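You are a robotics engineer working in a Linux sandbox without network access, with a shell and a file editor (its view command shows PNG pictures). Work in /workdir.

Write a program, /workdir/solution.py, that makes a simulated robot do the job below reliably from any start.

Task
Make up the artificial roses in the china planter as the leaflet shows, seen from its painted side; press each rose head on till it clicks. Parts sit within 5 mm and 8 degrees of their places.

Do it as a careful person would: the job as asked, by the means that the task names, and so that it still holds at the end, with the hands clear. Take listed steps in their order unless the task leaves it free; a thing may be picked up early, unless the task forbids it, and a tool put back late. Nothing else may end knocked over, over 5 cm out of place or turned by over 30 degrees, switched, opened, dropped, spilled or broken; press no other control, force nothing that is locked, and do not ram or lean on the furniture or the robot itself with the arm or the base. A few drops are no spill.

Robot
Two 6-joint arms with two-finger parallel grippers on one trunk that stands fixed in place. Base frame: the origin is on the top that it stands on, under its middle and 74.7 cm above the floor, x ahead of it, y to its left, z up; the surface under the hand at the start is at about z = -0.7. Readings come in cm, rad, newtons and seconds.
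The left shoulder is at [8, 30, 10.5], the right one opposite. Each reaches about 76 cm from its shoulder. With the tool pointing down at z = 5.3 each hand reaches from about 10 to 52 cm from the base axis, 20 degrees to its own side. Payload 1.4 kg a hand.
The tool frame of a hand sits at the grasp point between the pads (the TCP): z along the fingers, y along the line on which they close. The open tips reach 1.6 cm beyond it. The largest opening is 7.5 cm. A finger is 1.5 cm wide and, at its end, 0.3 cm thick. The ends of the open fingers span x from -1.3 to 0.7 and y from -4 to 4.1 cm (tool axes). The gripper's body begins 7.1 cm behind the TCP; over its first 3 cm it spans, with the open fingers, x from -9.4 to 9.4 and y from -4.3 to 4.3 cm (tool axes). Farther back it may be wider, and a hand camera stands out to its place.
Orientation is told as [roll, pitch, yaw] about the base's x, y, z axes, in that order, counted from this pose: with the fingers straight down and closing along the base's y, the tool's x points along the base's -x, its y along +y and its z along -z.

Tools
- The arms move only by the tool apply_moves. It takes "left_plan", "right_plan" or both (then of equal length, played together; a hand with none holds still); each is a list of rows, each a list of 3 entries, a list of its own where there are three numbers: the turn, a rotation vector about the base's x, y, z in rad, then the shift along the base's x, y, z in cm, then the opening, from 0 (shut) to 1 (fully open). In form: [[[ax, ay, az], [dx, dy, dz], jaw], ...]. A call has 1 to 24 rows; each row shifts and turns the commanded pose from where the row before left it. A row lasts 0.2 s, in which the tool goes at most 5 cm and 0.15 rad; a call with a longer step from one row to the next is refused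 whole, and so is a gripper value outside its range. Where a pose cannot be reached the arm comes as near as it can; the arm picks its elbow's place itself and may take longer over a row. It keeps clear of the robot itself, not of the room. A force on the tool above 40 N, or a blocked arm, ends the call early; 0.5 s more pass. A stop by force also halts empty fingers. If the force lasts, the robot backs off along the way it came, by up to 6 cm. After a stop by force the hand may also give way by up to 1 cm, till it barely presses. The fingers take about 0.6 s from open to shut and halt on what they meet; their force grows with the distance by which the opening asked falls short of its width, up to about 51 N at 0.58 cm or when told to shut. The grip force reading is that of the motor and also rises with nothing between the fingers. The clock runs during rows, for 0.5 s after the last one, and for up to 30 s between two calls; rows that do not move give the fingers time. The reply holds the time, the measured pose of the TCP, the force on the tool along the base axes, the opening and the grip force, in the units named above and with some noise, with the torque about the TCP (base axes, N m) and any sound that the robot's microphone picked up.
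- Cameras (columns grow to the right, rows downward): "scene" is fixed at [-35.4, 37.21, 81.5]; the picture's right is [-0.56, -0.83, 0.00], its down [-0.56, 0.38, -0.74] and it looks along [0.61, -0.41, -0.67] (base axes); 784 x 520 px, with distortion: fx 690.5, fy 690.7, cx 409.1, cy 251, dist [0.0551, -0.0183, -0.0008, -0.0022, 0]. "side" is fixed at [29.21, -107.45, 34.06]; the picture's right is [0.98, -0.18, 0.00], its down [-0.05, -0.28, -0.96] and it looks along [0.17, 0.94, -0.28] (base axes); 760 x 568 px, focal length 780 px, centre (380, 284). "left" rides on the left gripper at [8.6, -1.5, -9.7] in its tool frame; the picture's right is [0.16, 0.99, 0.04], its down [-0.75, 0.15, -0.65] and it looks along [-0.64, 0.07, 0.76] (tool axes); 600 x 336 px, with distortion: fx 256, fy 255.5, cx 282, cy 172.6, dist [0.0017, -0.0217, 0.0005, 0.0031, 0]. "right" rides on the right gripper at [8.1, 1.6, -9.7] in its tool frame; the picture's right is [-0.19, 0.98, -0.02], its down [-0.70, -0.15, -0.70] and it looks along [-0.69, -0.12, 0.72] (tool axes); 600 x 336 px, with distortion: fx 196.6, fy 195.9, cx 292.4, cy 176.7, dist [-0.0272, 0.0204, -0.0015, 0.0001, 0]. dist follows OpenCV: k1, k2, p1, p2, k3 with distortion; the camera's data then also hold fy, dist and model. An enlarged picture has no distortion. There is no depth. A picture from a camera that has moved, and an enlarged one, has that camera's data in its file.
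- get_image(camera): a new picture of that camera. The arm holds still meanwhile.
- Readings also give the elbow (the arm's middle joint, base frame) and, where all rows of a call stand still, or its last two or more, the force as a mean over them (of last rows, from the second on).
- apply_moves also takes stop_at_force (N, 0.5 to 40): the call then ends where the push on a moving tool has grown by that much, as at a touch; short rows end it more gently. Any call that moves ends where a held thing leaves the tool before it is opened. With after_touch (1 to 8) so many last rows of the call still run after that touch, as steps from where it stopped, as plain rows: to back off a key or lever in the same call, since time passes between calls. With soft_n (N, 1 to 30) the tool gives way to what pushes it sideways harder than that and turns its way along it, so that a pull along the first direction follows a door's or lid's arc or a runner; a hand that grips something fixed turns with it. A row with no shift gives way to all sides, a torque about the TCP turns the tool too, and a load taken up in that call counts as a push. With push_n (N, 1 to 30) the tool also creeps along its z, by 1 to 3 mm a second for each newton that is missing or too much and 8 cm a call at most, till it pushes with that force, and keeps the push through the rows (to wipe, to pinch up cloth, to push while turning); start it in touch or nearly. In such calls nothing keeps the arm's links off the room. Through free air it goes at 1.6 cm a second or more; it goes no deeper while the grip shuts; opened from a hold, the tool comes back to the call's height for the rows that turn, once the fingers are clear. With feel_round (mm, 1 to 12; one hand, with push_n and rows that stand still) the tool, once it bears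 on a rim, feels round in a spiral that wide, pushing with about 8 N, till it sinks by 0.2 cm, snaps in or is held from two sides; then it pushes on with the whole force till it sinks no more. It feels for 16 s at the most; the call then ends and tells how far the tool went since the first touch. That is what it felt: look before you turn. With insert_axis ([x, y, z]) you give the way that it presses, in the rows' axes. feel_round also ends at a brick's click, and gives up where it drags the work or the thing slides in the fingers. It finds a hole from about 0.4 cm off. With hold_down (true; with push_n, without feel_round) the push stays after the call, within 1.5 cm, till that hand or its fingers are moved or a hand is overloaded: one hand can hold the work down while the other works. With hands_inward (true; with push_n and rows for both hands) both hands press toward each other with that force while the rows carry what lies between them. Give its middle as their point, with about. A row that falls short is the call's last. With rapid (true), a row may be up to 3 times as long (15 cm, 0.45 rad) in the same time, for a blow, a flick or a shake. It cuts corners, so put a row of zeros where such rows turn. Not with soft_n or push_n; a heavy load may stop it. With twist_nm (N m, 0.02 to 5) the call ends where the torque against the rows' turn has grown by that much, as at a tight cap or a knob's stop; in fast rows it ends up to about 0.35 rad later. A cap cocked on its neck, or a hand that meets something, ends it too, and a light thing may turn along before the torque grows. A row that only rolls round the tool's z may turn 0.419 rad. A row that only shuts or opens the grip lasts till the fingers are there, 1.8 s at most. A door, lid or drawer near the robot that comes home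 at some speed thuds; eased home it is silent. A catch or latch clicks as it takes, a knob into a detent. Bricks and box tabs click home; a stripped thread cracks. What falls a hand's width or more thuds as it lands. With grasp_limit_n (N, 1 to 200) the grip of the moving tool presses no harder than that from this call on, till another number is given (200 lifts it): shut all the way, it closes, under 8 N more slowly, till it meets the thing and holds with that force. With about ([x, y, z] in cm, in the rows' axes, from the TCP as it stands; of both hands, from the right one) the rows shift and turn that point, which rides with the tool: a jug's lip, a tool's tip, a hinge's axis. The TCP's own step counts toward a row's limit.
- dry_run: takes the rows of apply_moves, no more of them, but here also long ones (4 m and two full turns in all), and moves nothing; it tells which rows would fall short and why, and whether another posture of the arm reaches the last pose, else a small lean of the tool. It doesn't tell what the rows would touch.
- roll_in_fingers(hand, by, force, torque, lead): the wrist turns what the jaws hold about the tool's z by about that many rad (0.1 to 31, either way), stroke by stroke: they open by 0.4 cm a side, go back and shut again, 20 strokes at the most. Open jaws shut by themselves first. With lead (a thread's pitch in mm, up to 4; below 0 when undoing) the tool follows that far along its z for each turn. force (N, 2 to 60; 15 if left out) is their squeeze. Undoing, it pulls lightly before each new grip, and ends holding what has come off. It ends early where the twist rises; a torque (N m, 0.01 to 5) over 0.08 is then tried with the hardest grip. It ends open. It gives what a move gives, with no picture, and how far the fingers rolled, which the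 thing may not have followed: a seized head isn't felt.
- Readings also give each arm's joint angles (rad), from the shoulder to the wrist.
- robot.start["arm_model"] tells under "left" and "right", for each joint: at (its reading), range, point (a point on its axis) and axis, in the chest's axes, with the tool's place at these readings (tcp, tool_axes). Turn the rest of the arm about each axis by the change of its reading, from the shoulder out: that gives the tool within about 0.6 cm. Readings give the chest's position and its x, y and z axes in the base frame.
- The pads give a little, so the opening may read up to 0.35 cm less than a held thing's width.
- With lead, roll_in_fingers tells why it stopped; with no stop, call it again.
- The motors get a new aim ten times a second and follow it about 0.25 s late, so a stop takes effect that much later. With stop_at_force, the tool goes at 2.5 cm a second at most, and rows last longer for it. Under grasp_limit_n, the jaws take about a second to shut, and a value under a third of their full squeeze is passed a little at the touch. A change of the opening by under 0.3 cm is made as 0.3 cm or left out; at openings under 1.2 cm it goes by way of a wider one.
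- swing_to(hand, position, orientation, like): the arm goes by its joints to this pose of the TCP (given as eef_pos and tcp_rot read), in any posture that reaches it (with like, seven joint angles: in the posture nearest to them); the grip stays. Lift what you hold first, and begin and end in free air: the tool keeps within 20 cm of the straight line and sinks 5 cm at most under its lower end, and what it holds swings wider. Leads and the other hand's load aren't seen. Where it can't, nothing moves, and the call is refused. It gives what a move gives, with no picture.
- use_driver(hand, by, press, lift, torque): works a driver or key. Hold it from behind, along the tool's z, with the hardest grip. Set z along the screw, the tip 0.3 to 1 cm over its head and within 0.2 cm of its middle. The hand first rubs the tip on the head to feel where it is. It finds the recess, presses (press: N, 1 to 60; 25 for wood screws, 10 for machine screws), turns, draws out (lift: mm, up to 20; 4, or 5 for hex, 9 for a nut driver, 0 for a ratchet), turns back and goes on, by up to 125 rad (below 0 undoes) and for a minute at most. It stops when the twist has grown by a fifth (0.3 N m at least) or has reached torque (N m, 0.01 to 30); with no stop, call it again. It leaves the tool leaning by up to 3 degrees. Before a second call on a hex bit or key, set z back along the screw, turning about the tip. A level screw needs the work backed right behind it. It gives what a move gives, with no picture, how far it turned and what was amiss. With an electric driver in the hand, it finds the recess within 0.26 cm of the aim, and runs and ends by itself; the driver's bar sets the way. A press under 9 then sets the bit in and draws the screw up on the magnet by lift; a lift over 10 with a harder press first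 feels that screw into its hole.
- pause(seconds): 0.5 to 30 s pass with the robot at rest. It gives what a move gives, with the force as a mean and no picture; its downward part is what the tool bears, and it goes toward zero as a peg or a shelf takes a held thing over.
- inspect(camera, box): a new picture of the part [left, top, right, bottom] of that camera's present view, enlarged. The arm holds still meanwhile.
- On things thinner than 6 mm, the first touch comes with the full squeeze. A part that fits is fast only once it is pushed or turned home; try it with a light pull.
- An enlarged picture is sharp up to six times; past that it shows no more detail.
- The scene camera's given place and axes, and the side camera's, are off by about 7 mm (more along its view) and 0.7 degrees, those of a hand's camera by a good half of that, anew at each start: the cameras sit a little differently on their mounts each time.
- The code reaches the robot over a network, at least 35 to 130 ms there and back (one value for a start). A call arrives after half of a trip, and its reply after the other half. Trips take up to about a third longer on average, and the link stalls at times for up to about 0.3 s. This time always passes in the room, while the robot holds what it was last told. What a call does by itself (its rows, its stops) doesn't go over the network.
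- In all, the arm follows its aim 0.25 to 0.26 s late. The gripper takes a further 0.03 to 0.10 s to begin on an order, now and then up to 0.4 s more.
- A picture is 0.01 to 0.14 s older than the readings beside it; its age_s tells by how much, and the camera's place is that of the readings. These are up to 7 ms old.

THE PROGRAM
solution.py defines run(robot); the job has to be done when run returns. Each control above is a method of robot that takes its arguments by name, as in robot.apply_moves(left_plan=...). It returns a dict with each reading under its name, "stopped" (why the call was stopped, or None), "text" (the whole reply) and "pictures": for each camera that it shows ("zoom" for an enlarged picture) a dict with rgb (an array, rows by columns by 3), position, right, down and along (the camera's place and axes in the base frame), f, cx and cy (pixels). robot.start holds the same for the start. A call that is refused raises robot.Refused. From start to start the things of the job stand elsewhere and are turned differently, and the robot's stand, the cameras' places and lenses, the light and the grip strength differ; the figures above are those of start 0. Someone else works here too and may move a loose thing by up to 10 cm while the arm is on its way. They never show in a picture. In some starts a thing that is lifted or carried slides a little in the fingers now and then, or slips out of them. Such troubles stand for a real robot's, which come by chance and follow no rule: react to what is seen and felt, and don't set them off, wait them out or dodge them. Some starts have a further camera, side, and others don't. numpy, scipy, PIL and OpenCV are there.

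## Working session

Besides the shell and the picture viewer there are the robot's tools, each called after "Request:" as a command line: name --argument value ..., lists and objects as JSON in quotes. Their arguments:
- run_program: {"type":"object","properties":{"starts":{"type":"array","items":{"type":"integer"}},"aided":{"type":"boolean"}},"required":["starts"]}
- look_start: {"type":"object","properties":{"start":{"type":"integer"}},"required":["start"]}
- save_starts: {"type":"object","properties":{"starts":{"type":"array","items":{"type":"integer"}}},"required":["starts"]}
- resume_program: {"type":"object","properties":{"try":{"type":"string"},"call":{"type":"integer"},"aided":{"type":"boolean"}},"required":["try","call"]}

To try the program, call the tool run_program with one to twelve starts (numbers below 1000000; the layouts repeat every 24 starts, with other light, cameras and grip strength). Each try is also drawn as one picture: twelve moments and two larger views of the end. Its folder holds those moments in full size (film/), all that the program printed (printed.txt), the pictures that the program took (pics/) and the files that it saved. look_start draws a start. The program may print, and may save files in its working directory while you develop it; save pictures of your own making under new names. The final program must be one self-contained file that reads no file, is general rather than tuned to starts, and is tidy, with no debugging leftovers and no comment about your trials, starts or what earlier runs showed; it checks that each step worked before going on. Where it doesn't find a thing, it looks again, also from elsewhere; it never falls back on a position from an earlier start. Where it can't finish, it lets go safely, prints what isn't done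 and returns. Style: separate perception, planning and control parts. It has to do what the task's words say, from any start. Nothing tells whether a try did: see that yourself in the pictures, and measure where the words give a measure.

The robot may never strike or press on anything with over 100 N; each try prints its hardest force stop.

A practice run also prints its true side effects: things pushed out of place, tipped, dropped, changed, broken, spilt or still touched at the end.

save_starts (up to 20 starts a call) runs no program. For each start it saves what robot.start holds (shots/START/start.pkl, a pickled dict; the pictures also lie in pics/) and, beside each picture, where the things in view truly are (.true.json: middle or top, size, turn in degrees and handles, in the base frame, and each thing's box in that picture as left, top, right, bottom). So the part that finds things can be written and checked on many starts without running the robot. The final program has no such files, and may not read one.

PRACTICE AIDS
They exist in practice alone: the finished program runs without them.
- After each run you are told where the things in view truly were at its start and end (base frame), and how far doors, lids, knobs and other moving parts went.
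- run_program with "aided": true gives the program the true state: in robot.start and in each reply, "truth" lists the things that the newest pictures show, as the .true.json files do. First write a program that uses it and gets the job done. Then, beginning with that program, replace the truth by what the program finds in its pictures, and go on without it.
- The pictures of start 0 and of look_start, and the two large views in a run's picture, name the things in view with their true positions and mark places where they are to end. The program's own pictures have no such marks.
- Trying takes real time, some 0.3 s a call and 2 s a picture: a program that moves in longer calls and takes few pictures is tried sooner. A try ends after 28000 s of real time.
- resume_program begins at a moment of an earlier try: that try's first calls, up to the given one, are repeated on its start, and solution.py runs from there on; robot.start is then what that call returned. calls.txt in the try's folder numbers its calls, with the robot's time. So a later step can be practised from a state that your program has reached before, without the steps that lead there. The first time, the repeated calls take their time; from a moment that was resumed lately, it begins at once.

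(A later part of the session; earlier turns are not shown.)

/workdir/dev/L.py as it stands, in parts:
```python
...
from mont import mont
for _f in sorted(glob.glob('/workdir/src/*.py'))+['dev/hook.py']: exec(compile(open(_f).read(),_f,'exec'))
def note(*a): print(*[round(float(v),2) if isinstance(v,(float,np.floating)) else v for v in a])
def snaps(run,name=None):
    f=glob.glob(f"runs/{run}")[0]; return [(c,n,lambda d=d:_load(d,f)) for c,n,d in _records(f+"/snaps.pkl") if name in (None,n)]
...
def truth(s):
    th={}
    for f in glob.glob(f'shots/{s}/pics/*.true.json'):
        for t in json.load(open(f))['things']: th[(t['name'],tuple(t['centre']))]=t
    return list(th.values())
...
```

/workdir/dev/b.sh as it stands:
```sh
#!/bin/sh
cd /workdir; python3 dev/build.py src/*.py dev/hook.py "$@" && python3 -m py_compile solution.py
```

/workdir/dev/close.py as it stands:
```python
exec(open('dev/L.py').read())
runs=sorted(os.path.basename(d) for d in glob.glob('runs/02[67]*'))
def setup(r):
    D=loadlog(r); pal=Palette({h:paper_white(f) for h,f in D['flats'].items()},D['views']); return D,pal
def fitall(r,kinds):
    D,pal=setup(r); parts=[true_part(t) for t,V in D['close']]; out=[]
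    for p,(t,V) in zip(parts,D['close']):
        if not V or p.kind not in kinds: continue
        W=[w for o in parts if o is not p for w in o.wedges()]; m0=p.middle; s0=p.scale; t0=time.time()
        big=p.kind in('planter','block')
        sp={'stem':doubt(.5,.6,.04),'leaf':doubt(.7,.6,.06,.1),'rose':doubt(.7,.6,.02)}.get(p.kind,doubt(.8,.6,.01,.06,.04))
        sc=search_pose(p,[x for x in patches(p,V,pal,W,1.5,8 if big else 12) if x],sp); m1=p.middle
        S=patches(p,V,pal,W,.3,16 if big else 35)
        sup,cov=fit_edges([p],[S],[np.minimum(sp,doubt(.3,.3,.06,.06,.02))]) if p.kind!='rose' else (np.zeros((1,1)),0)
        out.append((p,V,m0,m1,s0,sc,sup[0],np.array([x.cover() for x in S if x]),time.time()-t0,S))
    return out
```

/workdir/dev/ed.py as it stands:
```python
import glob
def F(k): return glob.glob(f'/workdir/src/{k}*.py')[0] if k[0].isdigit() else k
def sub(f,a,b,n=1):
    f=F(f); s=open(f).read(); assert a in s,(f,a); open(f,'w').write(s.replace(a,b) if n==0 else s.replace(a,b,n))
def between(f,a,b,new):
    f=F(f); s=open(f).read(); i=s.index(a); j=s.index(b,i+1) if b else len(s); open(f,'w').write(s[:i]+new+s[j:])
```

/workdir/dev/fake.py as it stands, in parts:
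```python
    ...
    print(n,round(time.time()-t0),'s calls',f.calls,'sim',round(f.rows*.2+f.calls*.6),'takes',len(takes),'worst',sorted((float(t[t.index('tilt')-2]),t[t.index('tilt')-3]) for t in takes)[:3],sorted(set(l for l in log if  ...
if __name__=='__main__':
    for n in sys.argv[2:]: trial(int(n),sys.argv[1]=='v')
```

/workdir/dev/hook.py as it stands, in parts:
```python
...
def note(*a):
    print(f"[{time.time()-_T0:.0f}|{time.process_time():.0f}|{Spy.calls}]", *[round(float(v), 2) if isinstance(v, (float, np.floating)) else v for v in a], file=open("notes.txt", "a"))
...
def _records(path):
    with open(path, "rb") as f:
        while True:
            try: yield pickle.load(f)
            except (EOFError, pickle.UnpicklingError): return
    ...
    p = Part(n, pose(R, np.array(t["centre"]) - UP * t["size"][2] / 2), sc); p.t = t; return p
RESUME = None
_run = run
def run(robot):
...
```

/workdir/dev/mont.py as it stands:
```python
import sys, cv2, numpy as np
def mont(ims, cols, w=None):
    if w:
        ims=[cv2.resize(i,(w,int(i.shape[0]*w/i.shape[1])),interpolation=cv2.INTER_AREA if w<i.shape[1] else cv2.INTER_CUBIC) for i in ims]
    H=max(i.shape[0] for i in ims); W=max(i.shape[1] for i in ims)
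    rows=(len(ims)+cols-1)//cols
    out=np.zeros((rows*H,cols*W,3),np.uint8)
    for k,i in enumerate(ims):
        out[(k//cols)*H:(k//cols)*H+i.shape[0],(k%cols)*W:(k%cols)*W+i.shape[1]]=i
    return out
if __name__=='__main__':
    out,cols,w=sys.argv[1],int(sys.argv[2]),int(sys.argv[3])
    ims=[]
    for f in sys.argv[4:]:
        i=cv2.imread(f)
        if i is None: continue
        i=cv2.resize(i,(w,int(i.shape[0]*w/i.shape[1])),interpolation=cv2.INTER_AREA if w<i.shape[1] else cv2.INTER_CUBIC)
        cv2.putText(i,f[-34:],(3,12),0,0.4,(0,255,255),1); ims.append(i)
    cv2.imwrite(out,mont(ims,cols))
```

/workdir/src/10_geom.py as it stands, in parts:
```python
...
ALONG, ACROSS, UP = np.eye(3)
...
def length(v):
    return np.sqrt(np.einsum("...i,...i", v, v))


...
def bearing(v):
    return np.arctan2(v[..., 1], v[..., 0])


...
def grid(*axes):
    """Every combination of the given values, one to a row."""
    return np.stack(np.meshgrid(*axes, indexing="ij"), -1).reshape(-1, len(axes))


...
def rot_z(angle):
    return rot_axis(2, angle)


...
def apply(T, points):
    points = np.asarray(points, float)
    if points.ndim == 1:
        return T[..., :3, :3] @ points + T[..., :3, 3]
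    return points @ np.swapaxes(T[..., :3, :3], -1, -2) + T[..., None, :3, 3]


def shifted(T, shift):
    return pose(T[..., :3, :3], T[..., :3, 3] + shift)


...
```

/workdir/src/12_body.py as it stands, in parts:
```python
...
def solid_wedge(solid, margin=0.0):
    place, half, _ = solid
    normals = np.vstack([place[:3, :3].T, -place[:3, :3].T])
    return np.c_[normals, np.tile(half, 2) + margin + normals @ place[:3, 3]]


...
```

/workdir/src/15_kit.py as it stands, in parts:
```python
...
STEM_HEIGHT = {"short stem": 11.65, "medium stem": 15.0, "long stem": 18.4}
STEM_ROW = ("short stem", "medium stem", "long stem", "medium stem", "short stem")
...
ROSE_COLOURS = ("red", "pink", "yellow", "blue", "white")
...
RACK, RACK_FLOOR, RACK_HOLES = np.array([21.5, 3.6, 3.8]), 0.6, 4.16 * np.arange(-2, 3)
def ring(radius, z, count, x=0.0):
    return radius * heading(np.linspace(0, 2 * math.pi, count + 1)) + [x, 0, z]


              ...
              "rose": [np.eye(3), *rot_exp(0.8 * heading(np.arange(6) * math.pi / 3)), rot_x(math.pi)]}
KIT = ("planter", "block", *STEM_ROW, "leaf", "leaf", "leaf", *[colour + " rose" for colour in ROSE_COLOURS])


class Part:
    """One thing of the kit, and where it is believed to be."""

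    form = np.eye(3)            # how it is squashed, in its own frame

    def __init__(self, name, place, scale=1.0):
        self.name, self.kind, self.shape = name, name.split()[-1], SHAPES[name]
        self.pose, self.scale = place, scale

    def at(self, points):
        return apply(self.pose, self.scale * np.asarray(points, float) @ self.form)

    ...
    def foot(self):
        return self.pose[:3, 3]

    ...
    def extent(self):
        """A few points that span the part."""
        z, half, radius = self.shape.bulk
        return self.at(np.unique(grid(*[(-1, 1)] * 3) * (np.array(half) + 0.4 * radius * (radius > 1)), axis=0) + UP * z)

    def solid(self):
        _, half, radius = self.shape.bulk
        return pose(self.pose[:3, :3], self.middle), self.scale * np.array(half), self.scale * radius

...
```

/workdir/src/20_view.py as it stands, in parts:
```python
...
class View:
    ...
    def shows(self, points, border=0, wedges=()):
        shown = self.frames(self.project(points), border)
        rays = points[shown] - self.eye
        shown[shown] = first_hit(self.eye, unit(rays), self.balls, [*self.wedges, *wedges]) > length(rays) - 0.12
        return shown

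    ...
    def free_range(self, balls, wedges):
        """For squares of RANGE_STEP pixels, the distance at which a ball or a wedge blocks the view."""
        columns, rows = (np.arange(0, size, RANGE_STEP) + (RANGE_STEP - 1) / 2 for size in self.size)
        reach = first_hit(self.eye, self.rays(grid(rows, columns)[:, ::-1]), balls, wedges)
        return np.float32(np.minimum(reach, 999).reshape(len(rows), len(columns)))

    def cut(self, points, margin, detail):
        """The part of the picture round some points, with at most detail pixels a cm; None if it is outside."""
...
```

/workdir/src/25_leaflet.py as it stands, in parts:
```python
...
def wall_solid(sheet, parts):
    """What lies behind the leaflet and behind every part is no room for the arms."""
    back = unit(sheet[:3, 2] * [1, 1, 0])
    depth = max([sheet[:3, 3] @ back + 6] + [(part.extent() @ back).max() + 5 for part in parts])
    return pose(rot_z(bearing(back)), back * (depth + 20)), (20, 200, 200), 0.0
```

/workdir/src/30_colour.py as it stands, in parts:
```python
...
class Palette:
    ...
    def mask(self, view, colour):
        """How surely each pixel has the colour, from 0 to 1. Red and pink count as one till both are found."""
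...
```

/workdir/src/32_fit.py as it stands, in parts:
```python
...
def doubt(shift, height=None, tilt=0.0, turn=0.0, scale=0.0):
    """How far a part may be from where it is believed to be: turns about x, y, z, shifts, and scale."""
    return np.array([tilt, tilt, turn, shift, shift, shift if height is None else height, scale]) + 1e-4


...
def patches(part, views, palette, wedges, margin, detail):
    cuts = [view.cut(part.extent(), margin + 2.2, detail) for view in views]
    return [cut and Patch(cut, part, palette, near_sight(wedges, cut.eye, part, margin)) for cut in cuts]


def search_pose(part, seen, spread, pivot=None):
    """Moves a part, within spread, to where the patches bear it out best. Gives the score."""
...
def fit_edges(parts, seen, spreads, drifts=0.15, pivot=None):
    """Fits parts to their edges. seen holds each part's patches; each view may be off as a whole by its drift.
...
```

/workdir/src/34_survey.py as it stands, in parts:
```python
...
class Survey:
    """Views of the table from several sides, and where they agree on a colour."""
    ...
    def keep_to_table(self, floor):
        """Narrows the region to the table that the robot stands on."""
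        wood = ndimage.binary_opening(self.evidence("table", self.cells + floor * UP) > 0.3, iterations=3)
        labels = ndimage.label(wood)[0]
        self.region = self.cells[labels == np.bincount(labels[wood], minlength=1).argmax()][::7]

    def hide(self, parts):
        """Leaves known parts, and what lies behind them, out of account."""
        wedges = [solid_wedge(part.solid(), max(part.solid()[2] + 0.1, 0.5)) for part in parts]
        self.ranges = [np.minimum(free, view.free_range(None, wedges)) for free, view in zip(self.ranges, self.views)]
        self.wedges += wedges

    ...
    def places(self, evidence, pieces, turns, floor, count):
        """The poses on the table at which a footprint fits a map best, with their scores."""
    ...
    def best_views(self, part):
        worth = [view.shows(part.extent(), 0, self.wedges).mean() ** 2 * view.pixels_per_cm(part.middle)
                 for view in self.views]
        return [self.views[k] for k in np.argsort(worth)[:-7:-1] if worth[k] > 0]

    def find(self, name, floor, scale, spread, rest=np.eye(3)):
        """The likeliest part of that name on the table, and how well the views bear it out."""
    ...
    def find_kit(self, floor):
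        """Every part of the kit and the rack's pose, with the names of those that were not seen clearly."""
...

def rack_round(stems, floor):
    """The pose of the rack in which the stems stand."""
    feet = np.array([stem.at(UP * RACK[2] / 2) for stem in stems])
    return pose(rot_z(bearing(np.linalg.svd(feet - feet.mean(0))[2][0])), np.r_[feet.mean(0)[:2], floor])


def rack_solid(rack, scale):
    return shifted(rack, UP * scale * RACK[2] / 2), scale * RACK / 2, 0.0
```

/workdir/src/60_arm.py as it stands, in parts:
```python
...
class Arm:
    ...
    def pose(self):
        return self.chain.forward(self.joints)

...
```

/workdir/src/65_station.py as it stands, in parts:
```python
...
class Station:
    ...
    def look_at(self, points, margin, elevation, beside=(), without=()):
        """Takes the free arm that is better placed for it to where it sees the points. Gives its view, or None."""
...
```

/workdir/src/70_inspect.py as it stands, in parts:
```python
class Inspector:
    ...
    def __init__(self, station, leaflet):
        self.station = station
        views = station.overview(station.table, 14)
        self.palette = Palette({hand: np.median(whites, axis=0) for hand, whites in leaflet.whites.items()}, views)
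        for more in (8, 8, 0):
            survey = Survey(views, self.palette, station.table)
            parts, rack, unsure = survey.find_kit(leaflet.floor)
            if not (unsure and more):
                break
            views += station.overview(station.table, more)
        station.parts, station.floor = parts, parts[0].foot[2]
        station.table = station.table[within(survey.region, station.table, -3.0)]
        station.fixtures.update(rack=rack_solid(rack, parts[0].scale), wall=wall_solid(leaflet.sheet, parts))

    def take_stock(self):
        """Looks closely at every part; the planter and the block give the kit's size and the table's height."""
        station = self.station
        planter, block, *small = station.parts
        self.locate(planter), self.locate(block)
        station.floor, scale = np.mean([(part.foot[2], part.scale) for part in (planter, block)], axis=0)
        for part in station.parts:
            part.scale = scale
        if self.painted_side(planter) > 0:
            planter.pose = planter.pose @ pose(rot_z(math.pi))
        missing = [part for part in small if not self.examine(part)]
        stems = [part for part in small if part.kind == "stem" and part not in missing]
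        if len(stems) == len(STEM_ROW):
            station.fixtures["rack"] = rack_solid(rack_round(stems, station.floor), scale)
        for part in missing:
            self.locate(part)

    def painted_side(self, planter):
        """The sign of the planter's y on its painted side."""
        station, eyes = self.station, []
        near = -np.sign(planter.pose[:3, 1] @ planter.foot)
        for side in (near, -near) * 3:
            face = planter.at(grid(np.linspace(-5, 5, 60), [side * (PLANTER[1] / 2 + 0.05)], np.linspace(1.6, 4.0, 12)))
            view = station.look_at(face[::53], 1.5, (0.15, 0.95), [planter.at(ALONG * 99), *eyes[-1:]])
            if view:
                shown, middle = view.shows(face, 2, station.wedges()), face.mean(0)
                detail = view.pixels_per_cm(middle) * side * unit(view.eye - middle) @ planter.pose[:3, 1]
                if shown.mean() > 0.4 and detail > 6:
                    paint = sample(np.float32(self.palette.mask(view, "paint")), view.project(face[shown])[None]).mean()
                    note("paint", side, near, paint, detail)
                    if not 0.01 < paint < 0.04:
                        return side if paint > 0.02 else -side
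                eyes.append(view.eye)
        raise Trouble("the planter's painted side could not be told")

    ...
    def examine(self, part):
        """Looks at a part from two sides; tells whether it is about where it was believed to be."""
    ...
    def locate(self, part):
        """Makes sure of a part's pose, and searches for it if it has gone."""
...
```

View /tmp/m.png

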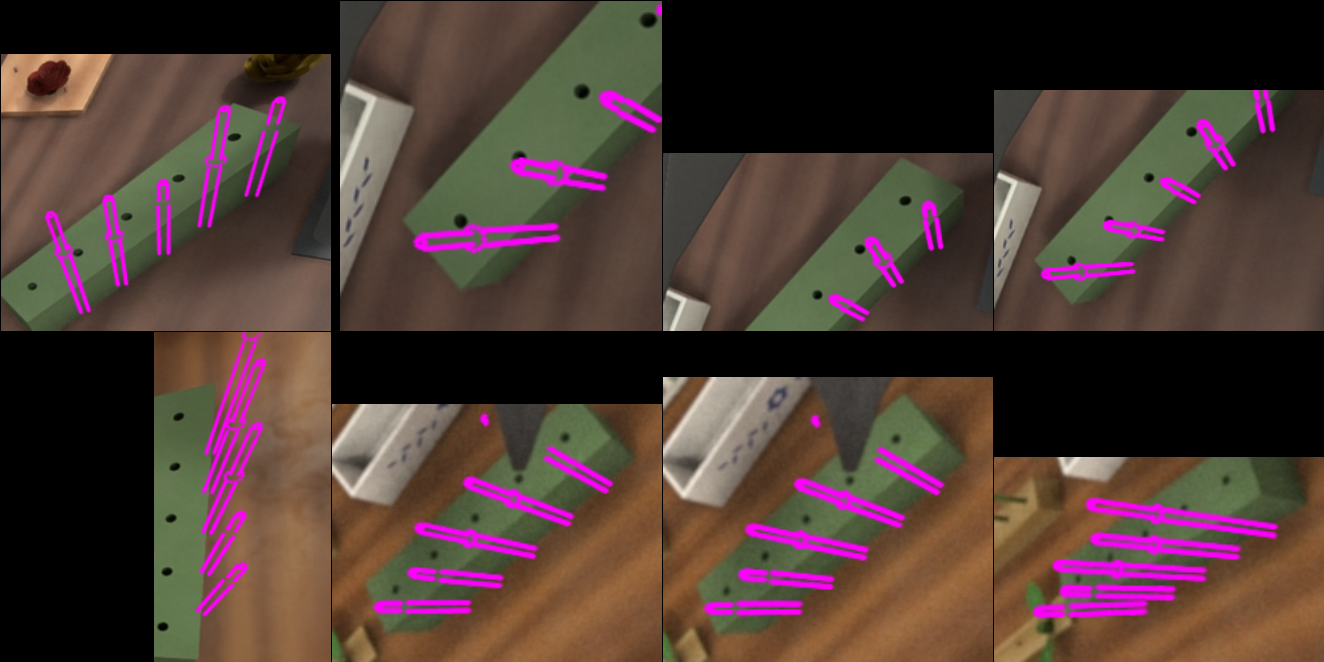

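```bash
cd /workdir && cat > /tmp/t.py <<'EOF'
exec(open('dev/L.py').read())
for run in ('029_start2',):
    c,n,get=snaps(run,'find_kit')[0]; a=get(); S=a[0]; S.ranges=[v.free_range(v.balls,v.wedges) for v in S.views]; S.palette.blush=None
    print(a[1:])
    parts,rack,_=S.find_kit(*a[1:])
    for p in parts: print(p.name,p.middle,round(p.scale,2),round(np.degrees(bearing(p.pose[:3,0]))))
    print([(t['name'],t['centre'],t['yaw']) for t in truth(int(run[9:])) if 'block' in t['name'] or 'planter' in t['name'] or 'leaf p' in t['name']])
EOF
python3 /tmp/t.py | cut -c1-330; grep -E "planter|block|stems" runs/028_start2/notes.txt | head -3 | cut -c1-150
```

```text
(np.float64(-0.012871172694983057),)
planter [0.75, 0.59, 0.59] [1.5, 1.27, 1.31]
block [0.83, 0.66, 0.65] [1.59, 1.12, 1.33]
stems 0.68 [[-0.5, 0.0, -0.20000000298023224], [0.0, -0.4000000059604645, -0.10000000149011612], [0.0, -0.30000001192092896, -0.20000000298023224], [-0.0, -0.4000000059604645, -0.10000000149011612], [0.0, -0.30000001192092896, -0.6000000238418579]]
leaf [0.64, 0.63, 0.62] [1.22, 1.36, 1.45]
leaf [0.64, 0.63, 0.31] [1.22, 1.36]
leaf [0.64, 0.31, 0.28] [1.22]
red rose [0.73, 0.65, 0.0] [1.12, 1.01]
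pink rose [0.65, 0.02, 0.01] [1.01]
yellow rose [0.56, 0.0, 0.0] [1.01]
blue rose [0.72, 0.0, 0.0] [1.2]
white rose [0.78, 0.62, 0.48] [1.2, 0.86, 0.82]
redness [np.float32(0.41176474), np.float32(0.1549531)]
planter [36.18 -1.91  3.01] 0.95 83
block [ 19.92 -16.71   2.97] 0.94 62
short stem [ 13.48 -22.93   6.31] 0.95 63
medium stem [ 15.41 -19.55   7.9 ] 0.95 63
short stem [ 17.25 -16.24   6.31] 0.95 62
medium stem [ 19.03 -12.53   7.9 ] 0.95 63
long stem [20.67 -9.    9.51] 0.95 63
leaf [18.13 14.3   1.24] 0.95 127
leaf [25.68 36.78  0.98] 0.95 9
leaf [48.4   8.73  1.09] 0.95 75
red rose [ 34.16 -35.92   2.82] 0.95 0
pink rose [ 46.61 -59.93   1.87] 0.95 0
yellow rose [ 15.46 -36.43   1.37] 0.95 -1
blue rose [ 39.41 -49.64   2.43] 0.95 0
white rose [ 44.29 -28.51   1.72] 0.95 0
[('china planter', [36.4, -1.9, 2.6], -97.0), ('stem block', [20.1, -16.9, 2.7], -118.0), ('leaf pair', [48.6, 8.9, 0.7], -15.0), ('leaf pair', [18.4, 14.2, 0.7], -142.0), ('leaf pair', [26.0, 36.9, 0.7], -82.0), ('rose planter leaflet', [64.1, -8.9, 13.6], -91.0)]
[124|9|102] planter [0.73, 0.61, 0.6] [1.62, 1.42, 1.39]
[131|12|102] block [0.86, 0.68, 0.68] [1.73, 1.17, 1.46]
[137|14|102] stems 0.72 [[-0.800000011920929, -0.4000000059604645, 0.0], [-0.0, -0.8999999761581421, -0.10000000149011612], [-0.8999999761581421, -0.3
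```

```bash
cd /workdir && grep -n -A22 "def hide" src_bak2/34_survey.py; grep -n -A6 "def find_stems" src_bak2/34_survey.py; ls dev; for r in runs/02[4-9]*; do ls $r | tr '\n' ' '; echo; done | sort | uniq -c
```

```text
40:    def hide(self, parts):
41-        """Leaves known parts, and what lies behind them, out of account."""
42-        wedges = [solid_wedge(part.solid(), max(part.solid()[2] + 0.1, 0.5)) for part in parts]
43-        self.ranges = [np.minimum(free, view.free_range(None, wedges)) for free, view in zip(self.ranges, self.views)]
44-        self.wedges += wedges
45-
46-    def votes(self, colour, points, slack=1):
47-        """For a 2-D array of points: how many views see the colour within slack pixels, and how many could."""
48-        if colour not in self.masks:
49-            self.masks[colour] = [np.float32(self.palette.mask(view, colour)) for view in self.views]
50-        votes, voters = np.zeros((2,) + points.shape[:2], np.float32)
51-        for view, free, mask in zip(self.views, self.ranges, self.masks[colour]):
52-            pixels = view.project(points)
53-            shown = view.frames(pixels, 1) & (sample(free, pixels) > length(points - view.eye))
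54-            votes, voters = votes + shown * sample(cv2.dilate(mask, np.ones((slack, slack))), pixels), voters + shown
55-        return votes, voters
56-
57-    def evidence(self, colour, points, slack=1):
58-        votes, voters = self.votes(colour, points, slack)
59-        return np.maximum(votes - 0.6, 0) / np.maximum(voters - 0.4, 1.2)
60-
61-    def places(self, evidence, pieces, turns, floor, count):
62-        """The poses on the table at which a footprint fits a map best, with their scores."""
95:    def find_stems(self, floor, scale):
96-        """The rack's pose, the five stems in it, and how well the views bear them out."""
97-        evidence = np.prod([self.evidence("green", self.cells + UP * (floor + z), 5) for z in (5.5, 8.5)], axis=0)
98-        worth, rack = self.places(evidence, [ring(0.45, 0, 8, scale * x) for x in RACK_HOLES], 72, floor, 1)[0]
99-        stems, costs = [], []
100-        for x in RACK_HOLES:
101-            stem = Part("short stem", rack @ pose(position=(scale * x, 0, RACK_FLOOR)), scale)
L.py
ana4.py
ana4b.py
b.sh
build.py
calls.py
close.py
det.py
ed.py
events.py
fake.py
fake2.py
feas.py
final.py
fit2.py
fit3.py
fiterr.py
fitkin.py
fitkin2.py
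hook.py
leafyaw.py
lib.py
match.py
mont.py
n.sh
perview.py
ref.png
ref.py
refpose.npy
show.py
stiff.py
tab.py
tab2.py
thread.py
world.py
     12 calls.pkl calls.txt film film.png notes.txt pics printed.txt snaps.pkl solution.py 
     26 calls.txt film film.png log.pkl notes.txt pics printed.txt solution.py 
      3 calls.txt film film.png log.pkl pics printed.txt solution.py 
```

```bash
cd /workdir && cat > /tmp/e4.py <<'EOF'
exec(open('dev/ed.py').read())
between('34','    def hide(self','    def votes(','''    def hide(self, parts, wholly=False):
        """Leaves known parts out of account, with what lies behind them and, if wholly, in front of them."""
        wedges = [solid_wedge(part.solid(), max(part.solid()[2] + 0.1, 0.5)) for part in parts]
        for view, free in zip(self.views, self.ranges):
            reach = view.free_range(None, wedges)
            free[reach < free] = 0 if wholly else reach[reach < free]
        self.wedges += wedges

''')
sub('34','free[reach < free] = 0 if wholly else reach[reach < free]','free[:] = np.where(wholly & (reach < 999), 0, np.minimum(free, reach))')
between('34','    def find_stems(','def rack_round','''    def sort_stems(self, stems):
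        """Tells five upright stems apart by their heights. Gives them anew, and how clear each one's tip is."""
        heights = np.array([STEM_HEIGHT[name] for name in STEM_ROW])[:, None] + np.linspace(-3, 3, 12)
        green = [self.evidence("green", stem.at(heights.reshape(-1, 1) * UP).reshape(5, -1, 3), 9) for stem in stems]
        tips = np.array([each[:, :5].mean(1) - each[:, 7:].mean(1) for each in green])
        note("stems", tips[:, :3].round(1).ravel())
        return [(tips[k, j], Part(STEM_ROW[j], stems[k].pose, stems[k].scale)) for k, j in zip(*linear_sum_assignment(-tips))]

    def find_stems(self, floor, scale):
        """The five stems in their rack, each with how well the views bear it out."""
        evidence = np.prod([self.evidence("green", self.cells + UP * (floor + z), 5) for z in (5.5, 8.5)], axis=0)
        rows = []
        for _, rack in self.places(evidence, [ring(0.45, 0, 8, scale * x) for x in RACK_HOLES], 72, floor, 3):
            stems = [Part("short stem", rack @ pose(position=(scale * x, 0, RACK_FLOOR)), scale) for x in RACK_HOLES]
            for stem in stems:
                seen = patches(stem, self.best_views(stem), self.palette, [solid_wedge(rack_solid(rack, scale))], 1, 12)
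                search_pose(stem, [patch for patch in seen if patch], doubt(0.3, 0.01, 0.04))
            rows.append([(tip + 0.25, stem) for tip, stem in self.sort_stems(stems)])
        return max(rows, key=lambda row: sum(worth for worth, _ in row))

    def find_small(self, names, floor, scale):
        """Leaves or roses, each with how well the views bear it out."""
        found = []
        for name in names:
            found.append(self.find(name, floor, scale, doubt(0.6, 0.5, 0.02, 0.06)))
            self.hide([found[-1][1]])
        return found

    def tell_apart(self, red, pink):
        """Gives the red rose the place of the redder of the two, and teaches the palette the difference."""
        votes, voters = self.votes("redness", np.array([rose.at(ring(0.7, 2.4, 24)) for rose in (red, pink)]))
        redness = votes.sum(1) / (voters.sum(1) + 1e-6)
        note("redness", redness)
        self.palette.blush = redness.mean()
        if redness[0] < redness[1]:
            red.pose, pink.pose = pink.pose, red.pose

    def find_kit(self, floor):
        """Every part of the kit, the planter and the block first, and the names of those not seen clearly."""
        self.keep_to_table(floor)
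        self.palette.blush = None
        found = [self.find(name, floor, 1.0, doubt(1.0, 0.6, 0.0, 0.05, 0.04)) for name in ("planter", "block")]
        large = [part for _, part in found]
        for part in large:
            fit_edges([part], [patches(part, self.best_views(part), self.palette, [], 0.5, 16)],
                      [doubt(0.4, 0.4, 0.0, 0.02, 0.02)])
        floor, scale = np.mean([(part.foot[2], part.scale) for part in large], axis=0)
        self.hide(large)
        roses = self.find_small([colour + " rose" for colour in ROSE_COLOURS], floor, scale)
        self.hide(large[1:], wholly=True)
        stems = self.find_stems(floor, scale)
        self.hide([stem for _, stem in stems])
        found += stems + self.find_small(["leaf"] * 3, floor, scale) + roses
        return [part for _, part in found], [part.name for worth, part in found if worth < 0.6]


''')
sub('34','''        self.hide(large[1:], wholly=True)
''','''        self.tell_apart(roses[0][1], roses[1][1])
        self.hide(large[1:], wholly=True)
''')
sub('34','''        votes, voters = self.votes("redness", np.array([rose.at(ring(0.7, 2.4, 24)) for rose in (red, pink)]))
        redness = votes.sum(1) / (voters.sum(1) + 1e-6)
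''','''        redness = np.zeros(2)
        for k, rose in enumerate((red, pink)):
            cuts = list(filter(None, (view.cut(rose.extent(), 0.5, 6) for view in self.views)))
            weights, values = (np.concatenate([self.palette.mask(cut, colour).ravel() for cut in cuts] + [[1e-6]])
                               for colour in ("red", "redness"))
            redness[k] = np.average(values, weights=weights)
''')
sub('70','parts, rack, unsure = survey','parts, unsure = survey')
sub('70','''        station.fixtures.update(rack=rack_solid(rack, parts[0].scale), wall=wall_solid(leaflet.sheet, parts))
''','''        station.fixtures.update(rack=rack_round(parts[2:7], station.floor), wall=wall_solid(leaflet.sheet, parts))
''')
sub('70','rack_solid(rack_round(stems, station.floor), scale)','rack_round(stems, station.floor)')
between('34','def rack_round','','''def rack_solid(rack, scale):
    return shifted(rack, UP * scale * RACK[2] / 2), scale * RACK / 2, 0.0


def rack_round(stems, floor):
    """The rack in which the stems stand, as a solid."""
    feet = np.array([stem.at(UP * RACK[2] / 2) for stem in stems])
    along = np.linalg.svd(feet - feet.mean(0))[2][0]
    return rack_solid(pose(rot_z(bearing(along)), np.r_[feet.mean(0)[:2], floor]), stems[0].scale)
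''')
between('15','KIT = ("planter"','\n\nclass Part','')
EOF
python3 /tmp/e4.py; grep -n "KIT" src/*.py dev/*.py | cut -c1-140; cat dev/det.py
```

```text
dev/world.py:10:    st.parts=sorted([p for p in map(true_part,T) if p],key=lambda p:KIT.index(p.name)); pl=st.parts[0]; st.floor=pl.foot[2]
exec(open('dev/close.py').read())
for r in runs[int(sys.argv[1])::2]:
    D,pal=setup(r); t0=time.time(); N=[]; note=lambda *a:N.append(a)
    S,size=D['sheet']; zb=apply(S,[22*size,31.2*size,0])[2]
    parts,rack,weak=Survey(D['views'],pal,grid(*WORK_AREA.T)).find_kit(zb-.7)
    T=[p for p in map(true_part,D['T']) if p]
    M=[min((t for t in T if t.name==p.name),key=lambda t:length(t.middle-p.middle)) for p in parts]
    e=np.array([p.middle-t.middle for p,t in zip(parts,M)]); m=np.median(e,0)
    print(r,weak,'t',round(time.time()-t0),'floor',round(parts[0].foot[2]-zb,2),round(parts[1].foot[2]-zb,2),'sc',round(parts[2].scale/M[0].scale,3),'off',m,'\n  err',length(e-m).round(1))
    print('  ',' '.join(f"{a[0][:3]} {a[1][0]}/{a[1][1]}:{max(a[2])}" for a in N if a[0] not in('stems','redness'))); print('  ',[a[1] for a in N if a[0] in('stems','redness')])
```

```bash
cd /workdir && cat > /tmp/e5.py <<'EOF'
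exec(open('dev/ed.py').read())
between('34','        redness = np.zeros(2)','        note("redness"','''        hearts = np.array([rose.at(ring(0.7, 2.4, 24)) for rose in (red, pink)])
        votes, voters = Survey(self.views, self.palette, self.region).votes("redness", hearts)
        redness = votes.sum(1) / (voters.sum(1) + 1e-6)
''')
sub('dev/hook.py','RESUME = None','RESUME = None\nKIT = ("planter", "block", *STEM_ROW, "leaf", *[c + " rose" for c in ROSE_COLOURS])')
EOF
python3 /tmp/e5.py; cat dev/close.py | head -20; cat > dev/det.py <<'EOF'
exec(open('dev/L.py').read())
def cases():
    for r in sorted(glob.glob('runs/*_start*')):
        r=r[5:]; s=int(r.split('start')[1])
        if int(r[:3])>=int(os.environ.get('FROM',29)) and os.path.exists(f'runs/{r}/snaps.pkl'):
            def get(r=r,s=s):
                a=snaps(r,'find_kit')[0][2](); S=a[0]; T={}
                for c,n,k,rep in _records(f'runs/{r}/calls.pkl'):
                    if c<110: T.update({(t['name'],tuple(np.round(t['centre']))):t for t in rep.get('truth') or []})
                return Survey(S.views,S.palette,S.region),a[1],list(T.values()) or truth(s)
            yield r,get
        elif 24<=int(r[:3])<=27 and 'FROM' not in os.environ:
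            def get(r=r):
                G=dict(globals()); exec(open('dev/close.py').read().replace('__main__','x'),G); D,pal=G['setup'](r)
                cells=grid(np.arange(-4.0,80,5),np.arange(-72.0,74,5),[2.0])
                return Survey(D['views'],pal,cells),apply(D['sheet'][0],[22*D['sheet'][1],31.2*D['sheet'][1],0])[2]-.7,D['T']
            yield r,get
for r,get in list(cases())[int(sys.argv[1])::2]:
    try: S,floor,T=get()
    except Exception as e: print(r,'skip',repr(e)[:80]); continue
    N=[]; note=lambda *a:N.append(a)
    parts,weak=S.find_kit(floor); T=[p for p in map(true_part,T) if p]
    e=np.array([min([p.middle-t.middle for t in T if t.name==p.name] or [np.zeros(3)],key=length) for p in parts]); err=length(e-np.median(e,0))
    print(r,weak,[(p.name,round(x,1)) for p,x in zip(parts,err) if x>1.5],[round(float(a[1].reshape(5,3).max(1).mean()),2) for a in N if a[0]=='stems'],[a[1] for a in N if a[0]=='redness'],flush=True)
EOF
(timeout 560 python3 dev/det.py 0 > /tmp/d0.txt 2>&1 & timeout 560 python3 dev/det.py 1 > /tmp/d1.txt 2>&1; wait); cat /tmp/d0.txt /tmp/d1.txt | cut -c1-200
```

```text
exec(open('dev/L.py').read())
runs=sorted(os.path.basename(d) for d in glob.glob('runs/02[67]*'))
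def setup(r):
    D=loadlog(r); pal=Palette({h:paper_white(f) for h,f in D['flats'].items()},D['views']); return D,pal
def fitall(r,kinds):
    D,pal=setup(r); parts=[true_part(t) for t,V in D['close']]; out=[]
    for p,(t,V) in zip(parts,D['close']):
        if not V or p.kind not in kinds: continue
        W=[w for o in parts if o is not p for w in o.wedges()]; m0=p.middle; s0=p.scale; t0=time.time()
        big=p.kind in('planter','block')
        sp={'stem':doubt(.5,.6,.04),'leaf':doubt(.7,.6,.06,.1),'rose':doubt(.7,.6,.02)}.get(p.kind,doubt(.8,.6,.01,.06,.04))
        sc=search_pose(p,[x for x in patches(p,V,pal,W,1.5,8 if big else 12) if x],sp); m1=p.middle
        S=patches(p,V,pal,W,.3,16 if big else 35)
        sup,cov=fit_edges([p],[S],[np.minimum(sp,doubt(.3,.3,.06,.06,.02))]) if p.kind!='rose' else (np.zeros((1,1)),0)
        out.append((p,V,m0,m1,s0,sc,sup[0],np.array([x.cover() for x in S if x]),time.time()-t0,S))
    return out
024_start1 skip KeyError('T')
024_start11 skip KeyError('T')
024_start2 skip KeyError('T')
024_start4 skip KeyError('T')
024_start6 skip KeyError('T')
024_start8 skip KeyError('T')
025_start13 skip KeyError('views')
025_start8 skip KeyError('views')
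026_start45 [] [] [0.7, 0.5, 0.58] [array([0.41, 0.15], dtype=float32)]
027_start49 [] [] [0.88, 0.7, 0.7] [array([0.26, 0.09], dtype=float32)]
027_start51 [] [] [0.74, 0.64, 0.58] [array([0.49, 0.19], dtype=float32)]
027_start57 [] [] [0.9, 0.72, 0.72] [array([0.43, 0.16], dtype=float32)]
027_start61 [] [] [0.68, 0.6, 0.56] [array([0.34, 0.12], dtype=float32)]
027_start65 [] [] [0.82, 0.7, 0.66] [array([0.35, 0.11], dtype=float32)]
027_start70 [] [] [0.86, 0.76, 0.68] [array([0.39, 0.12], dtype=float32)]
029_start1 [] [] [0.92, 0.72, 0.74] [array([0.38, 0.14], dtype=float32)]
029_start2 ['long stem'] [] [0.5, 0.48, 0.38] [array([0.41, 0.15], dtype=float32)]
029_start5 ['medium stem'] [] [0.66, 0.52, 0.5] [array([0.19, 0.47], dtype=float32)]
029_start9 [] [] [0.6, 0.48, 0.5] [array([0.37, 0.13], dtype=float32)]
024_start10 skip KeyError('T')
024_start13 skip KeyError('T')
024_start3 skip KeyError('T')
024_start5 skip KeyError('T')
024_start7 skip KeyError('T')
024_start9 skip KeyError('T')
025_start5 skip KeyError('views')
026_start32 [] [('medium stem', np.float64(6.6))] [0.88, 0.76, 0.84] [array([0.3, 0.1], dtype=float32)]
027_start48 [] [] [0.98, 0.78, 0.86] [array([0.31, 0.13], dtype=float32)]
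027_start50 [] [] [0.92, 0.74, 0.74] [array([0.45, 0.18], dtype=float32)]
027_start53 [] [] [0.82, 0.64, 0.68] [array([0.34, 0.11], dtype=float32)]
027_start58 [] [('white rose', np.float64(3.6))] [0.88, 0.7, 0.72] [array([0.5, 0.2], dtype=float32)]
027_start62 [] [] [0.72, 0.54, 0.64] [array([0.4 , 0.17], dtype=float32)]
027_start67 [] [] [0.68, 0.52, 0.5] [array([0.35, 0.14], dtype=float32)]
029_start0 ['medium stem'] [] [0.78, 0.78, 0.62] [array([0.46, 0.19], dtype=float32)]
029_start13 ['pink rose'] [('leaf', np.float64(93.5))] [0.82, 0.64, 0.68] [array([0.48, 0.16], dtype=float32)]
029_start4 [] [] [0.88, 0.78, 0.7] [array([0.38, 0.13], dtype=float32)]
029_start8 [] [] [0.74, 0.66, 0.64] [array([0.4 , 0.13], dtype=float32)]
```

```bash
cd /workdir && cat > /tmp/e6.py <<'EOF'
exec(open('dev/ed.py').read())
between('34','    def sort_stems(','    def find_small','''    def find_rack(self, floor, scale):
        """The pose of the rack, by the row of stems in it, and how well the views bear it out."""
        evidence = np.prod([self.evidence("green", self.cells + UP * (floor + z), 5) for z in (5.5, 8.5)], axis=0)
        return self.places(evidence, [ring(0.45, 0, 8, scale * x) for x in RACK_HOLES], 72, floor, 1)[0]

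    def stems_in(self, rack, scale):
        """The five stems in a rack, told apart by their heights, and how clearly the worst one's tip shows."""
        heights = np.array([STEM_HEIGHT[name] for name in STEM_ROW])[:, None] + np.linspace(-3, 3, 12)
        stems, tips = [Part("short stem", rack @ pose(position=(scale * x, 0, RACK_FLOOR)), scale) for x in RACK_HOLES], []
        for stem in stems:
            seen = patches(stem, self.best_views(stem), self.palette, [solid_wedge(rack_solid(rack, scale))], 1, 12)
            search_pose(stem, [patch for patch in seen if patch], doubt(0.35, 0.01, 0.04))
            green = self.evidence("green", stem.at(heights.reshape(-1, 1) * UP).reshape(5, -1, 3), 9)
            tips.append(green[:, :5].mean(1) - green[:, 7:].mean(1))
        order = linear_sum_assignment(tips, maximize=True)
        note("stems", np.array(tips)[:, :3].round(1).ravel(), order[1])
        return np.array(tips)[order].min(), [Part(STEM_ROW[j], stems[k].pose, scale) for k, j in zip(*order)]

''')
between('34','        stems = self.find_stems(floor, scale)','        return [part for _, part in found], [','''        worth, rack = self.find_rack(floor, scale)
        stems = self.stems_in(rack, scale)[1]
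        self.hide(stems)
        found += [(2.5 * worth, stem) for stem in stems] + self.find_small(["leaf"] * 3, floor, scale) + roses
''')
between('34','def rack_round','','''def rack_round(stems, floor):
    """The pose of the rack in which the stems stand."""
    feet = np.array([stem.at(UP * RACK[2] / 2) for stem in stems])
    return pose(rot_z(bearing(np.linalg.svd(feet - feet.mean(0))[2][0])), np.r_[feet.mean(0)[:2], floor])
''')
sub('70','''rack=rack_round(parts[2:7], station.floor), wall=wall_solid(leaflet.sheet, parts))''','''rack=rack_solid(rack_round(parts[2:7], station.floor), parts[0].scale),
                                wall=wall_solid(leaflet.sheet, parts))''')
between('70','    def take_stock','    def painted_side','''    def take_stock(self):
        """Looks closely at every part; the planter and the block give the kit's size and the table's height."""
        station = self.station
        planter, block = station.parts[:2]
        self.locate(planter), self.locate(block)
        station.floor, scale = np.mean([(part.foot[2], part.scale) for part in (planter, block)], axis=0)
        for part in station.parts:
            part.scale = scale
        if self.painted_side(planter) > 0:
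            planter.pose = planter.pose @ pose(rot_z(math.pi))
        station.parts[2:7] = self.racked_stems(station.parts[2:7])
        for part in [part for part in station.parts[2:] if not self.examine(part)]:
            self.locate(part)

    def racked_stems(self, stems):
        """The stems in the rack, told apart in views from beside it."""
        station, scale, views = self.station, stems[0].scale, []
        rack = rack_round(stems, station.floor)
        tips = apply(rack, scale * grid(RACK_HOLES, [0], [7.0, 20.0]))
        for low, high in ((0.05, 0.45), (0.3, 0.8), (0.1, 0.6), (0.3, 1.0)):
            beside = [apply(rack, 99 * ALONG)] + [view.eye for view in views[-1:]]
            views += filter(None, [station.look_at(tips, 2.0, (low, high), beside, stems)])
            if len(views) > 1:
                clear, found = Survey(views, self.palette, tips).stems_in(rack, scale)
                if clear > 0.35:
                    station.fixtures["rack"] = rack_solid(rack_round(found, station.floor), scale)
                    return found
        return stems

''')
EOF
python3 /tmp/e6.py; dev/b.sh; cat dev/fake.py | head -50; python3 dev/fake.py q 3 2>&1 | tail -3
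```

```text
exec(open('dev/world.py').read())
class Fake:
    class Refused(Exception): pass
    def __init__(s,n):
        s.start=pickle.load(open(f'shots/{n}/start.pkl','rb')); s.calls=0; s.rows=0
    def reply(s):
        r={'stopped':None}
        for a in s.st.arms:
            T=s.aim[a.hand]; q=a.motors.solve(T)[0]; s.q[a.hand]=q=np.clip(s.q[a.hand],q-FRICTION_BAND,q+FRICTION_BAND); T=a.motors.forward(q); d=SIDE[a.hand]
            r[a.hand+'_eef_pos']=T[:3,3]; r[a.hand+'_tcp_rot']=Rotation.from_matrix(T[:3,:3]@TOOL_DOWN).as_euler('xyz')
            r[a.hand+'_joint angles']=[-d*q[0],q[1],0,q[2],q[3],math.pi/2-d*q[4],-d*q[5]]
            near=[p for p in s.st.parts[1:] if length(apply(p.pose,p.balls()[:,:3])-apply(T,[0,0,.8])).min()<(3 if p.kind=="rose" else 2)]
            r[a.hand+'_gripper_width']=max([a.jaw*7.5]+[HANDLING[p.kind].width*p.scale-.1 for p in ([a.held] if a.held else near)]); r[a.hand+'_wrist_force']=[0,0,0]
        return r
    def apply_moves(s,**k):
        s.calls+=1
        for h in SIDE:
            for t,d,j in k.get(h+'_plan',[]):
                assert length(np.array(t))<=.15 and length(np.array(d))<=5,(t,d)
                s.aim[h]=pose(rot_exp(t)@s.aim[h][:3,:3],s.aim[h][:3,3]+d); s.rows+=1
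        r=s.reply()
        if 'grasp_limit_n' in k and any(a.held for a in s.st.arms): r['heard']='snap'
        return r
    def inspect(s,camera,box): return {'pictures':{'zoom':s.start['pictures'][camera]}}
class FI(Inspector):
    def __init__(s,st): s.station=st
    def fit(s,part,views,*a): return len(views)>0
    def fit_joint(s,arm,step,views,widen):
        def n(p,v):
            P=p.at(p.shape.edges(p.local(v.eye))[0]); P=P[length(P-step.mouth)<(20 if step.part.kind=='block' else 5)]; return int(v.shows(P,0,s.station.wedges()).sum())
        N=[[n(p,v) for p in (step.part,step.base)] for v in views]; eyes=[v.eye for v,k in zip(views,N) if min(k)>5]
        note('  joint',widen,N,s.crossing(eyes,step.mouth),[round(length(v.eye-step.mouth)) for v in views]); return eyes
    def check(s,step):
        R=step.lined_up(step.depth); step.part.pose=R
def trial(n,verbose):
    global note
    log=[]
    def note(*a):
        log.append(' '.join(str(round(float(v),2) if isinstance(v,(float,np.floating)) else v) for v in a))
        if verbose: print(log[-1])
    f=Fake(n); job=Job(f); st=job.station=f.st=world(n,f); f.aim={a.hand:a.aim for a in st.arms}; f.q={a.hand:a.read for a in st.arms}
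    if len(st.parts)!=15: print(n,'parts',len(st.parts)); return
    st.rise(); job.inspector=FI(st); job.fitter=Fitter(st,job.inspector); job.steps=plan_steps(st.parts,list(np.random.default_rng(n).permutation(ROSE_COLOURS))); t0=time.time()
    for a in st.arms: f.aim[a.hand]=a.aim=a.motors.forward(a.parked); a.send([a.aim])
    try: job.assemble()
    except Trouble as t: print(n,'GAVE UP',t)
    job.finish(); takes=[l.split() for l in log if l.startswith('take')]
    print(n,round(time.time()-t0),'s calls',f.calls,'sim',round(f.rows*.2+f.calls*.6),'takes',len(takes),'worst',sorted((float(t[t.index('tilt')-2]),t[t.index('tilt')-3]) for t in takes)[:3],sorted(set(l for l in log if 'TROUBLE' in l or 'skipped' in l)),flush=True)
if __name__=='__main__':
    for n in sys.argv[2:]: trial(int(n),sys.argv[1]=='v')
3 16 s calls 392 sim 717 takes 15 worst [(-4.07, 'rose'), (-1.82, 'leaf'), (-1.47, 'leaf')] []
```

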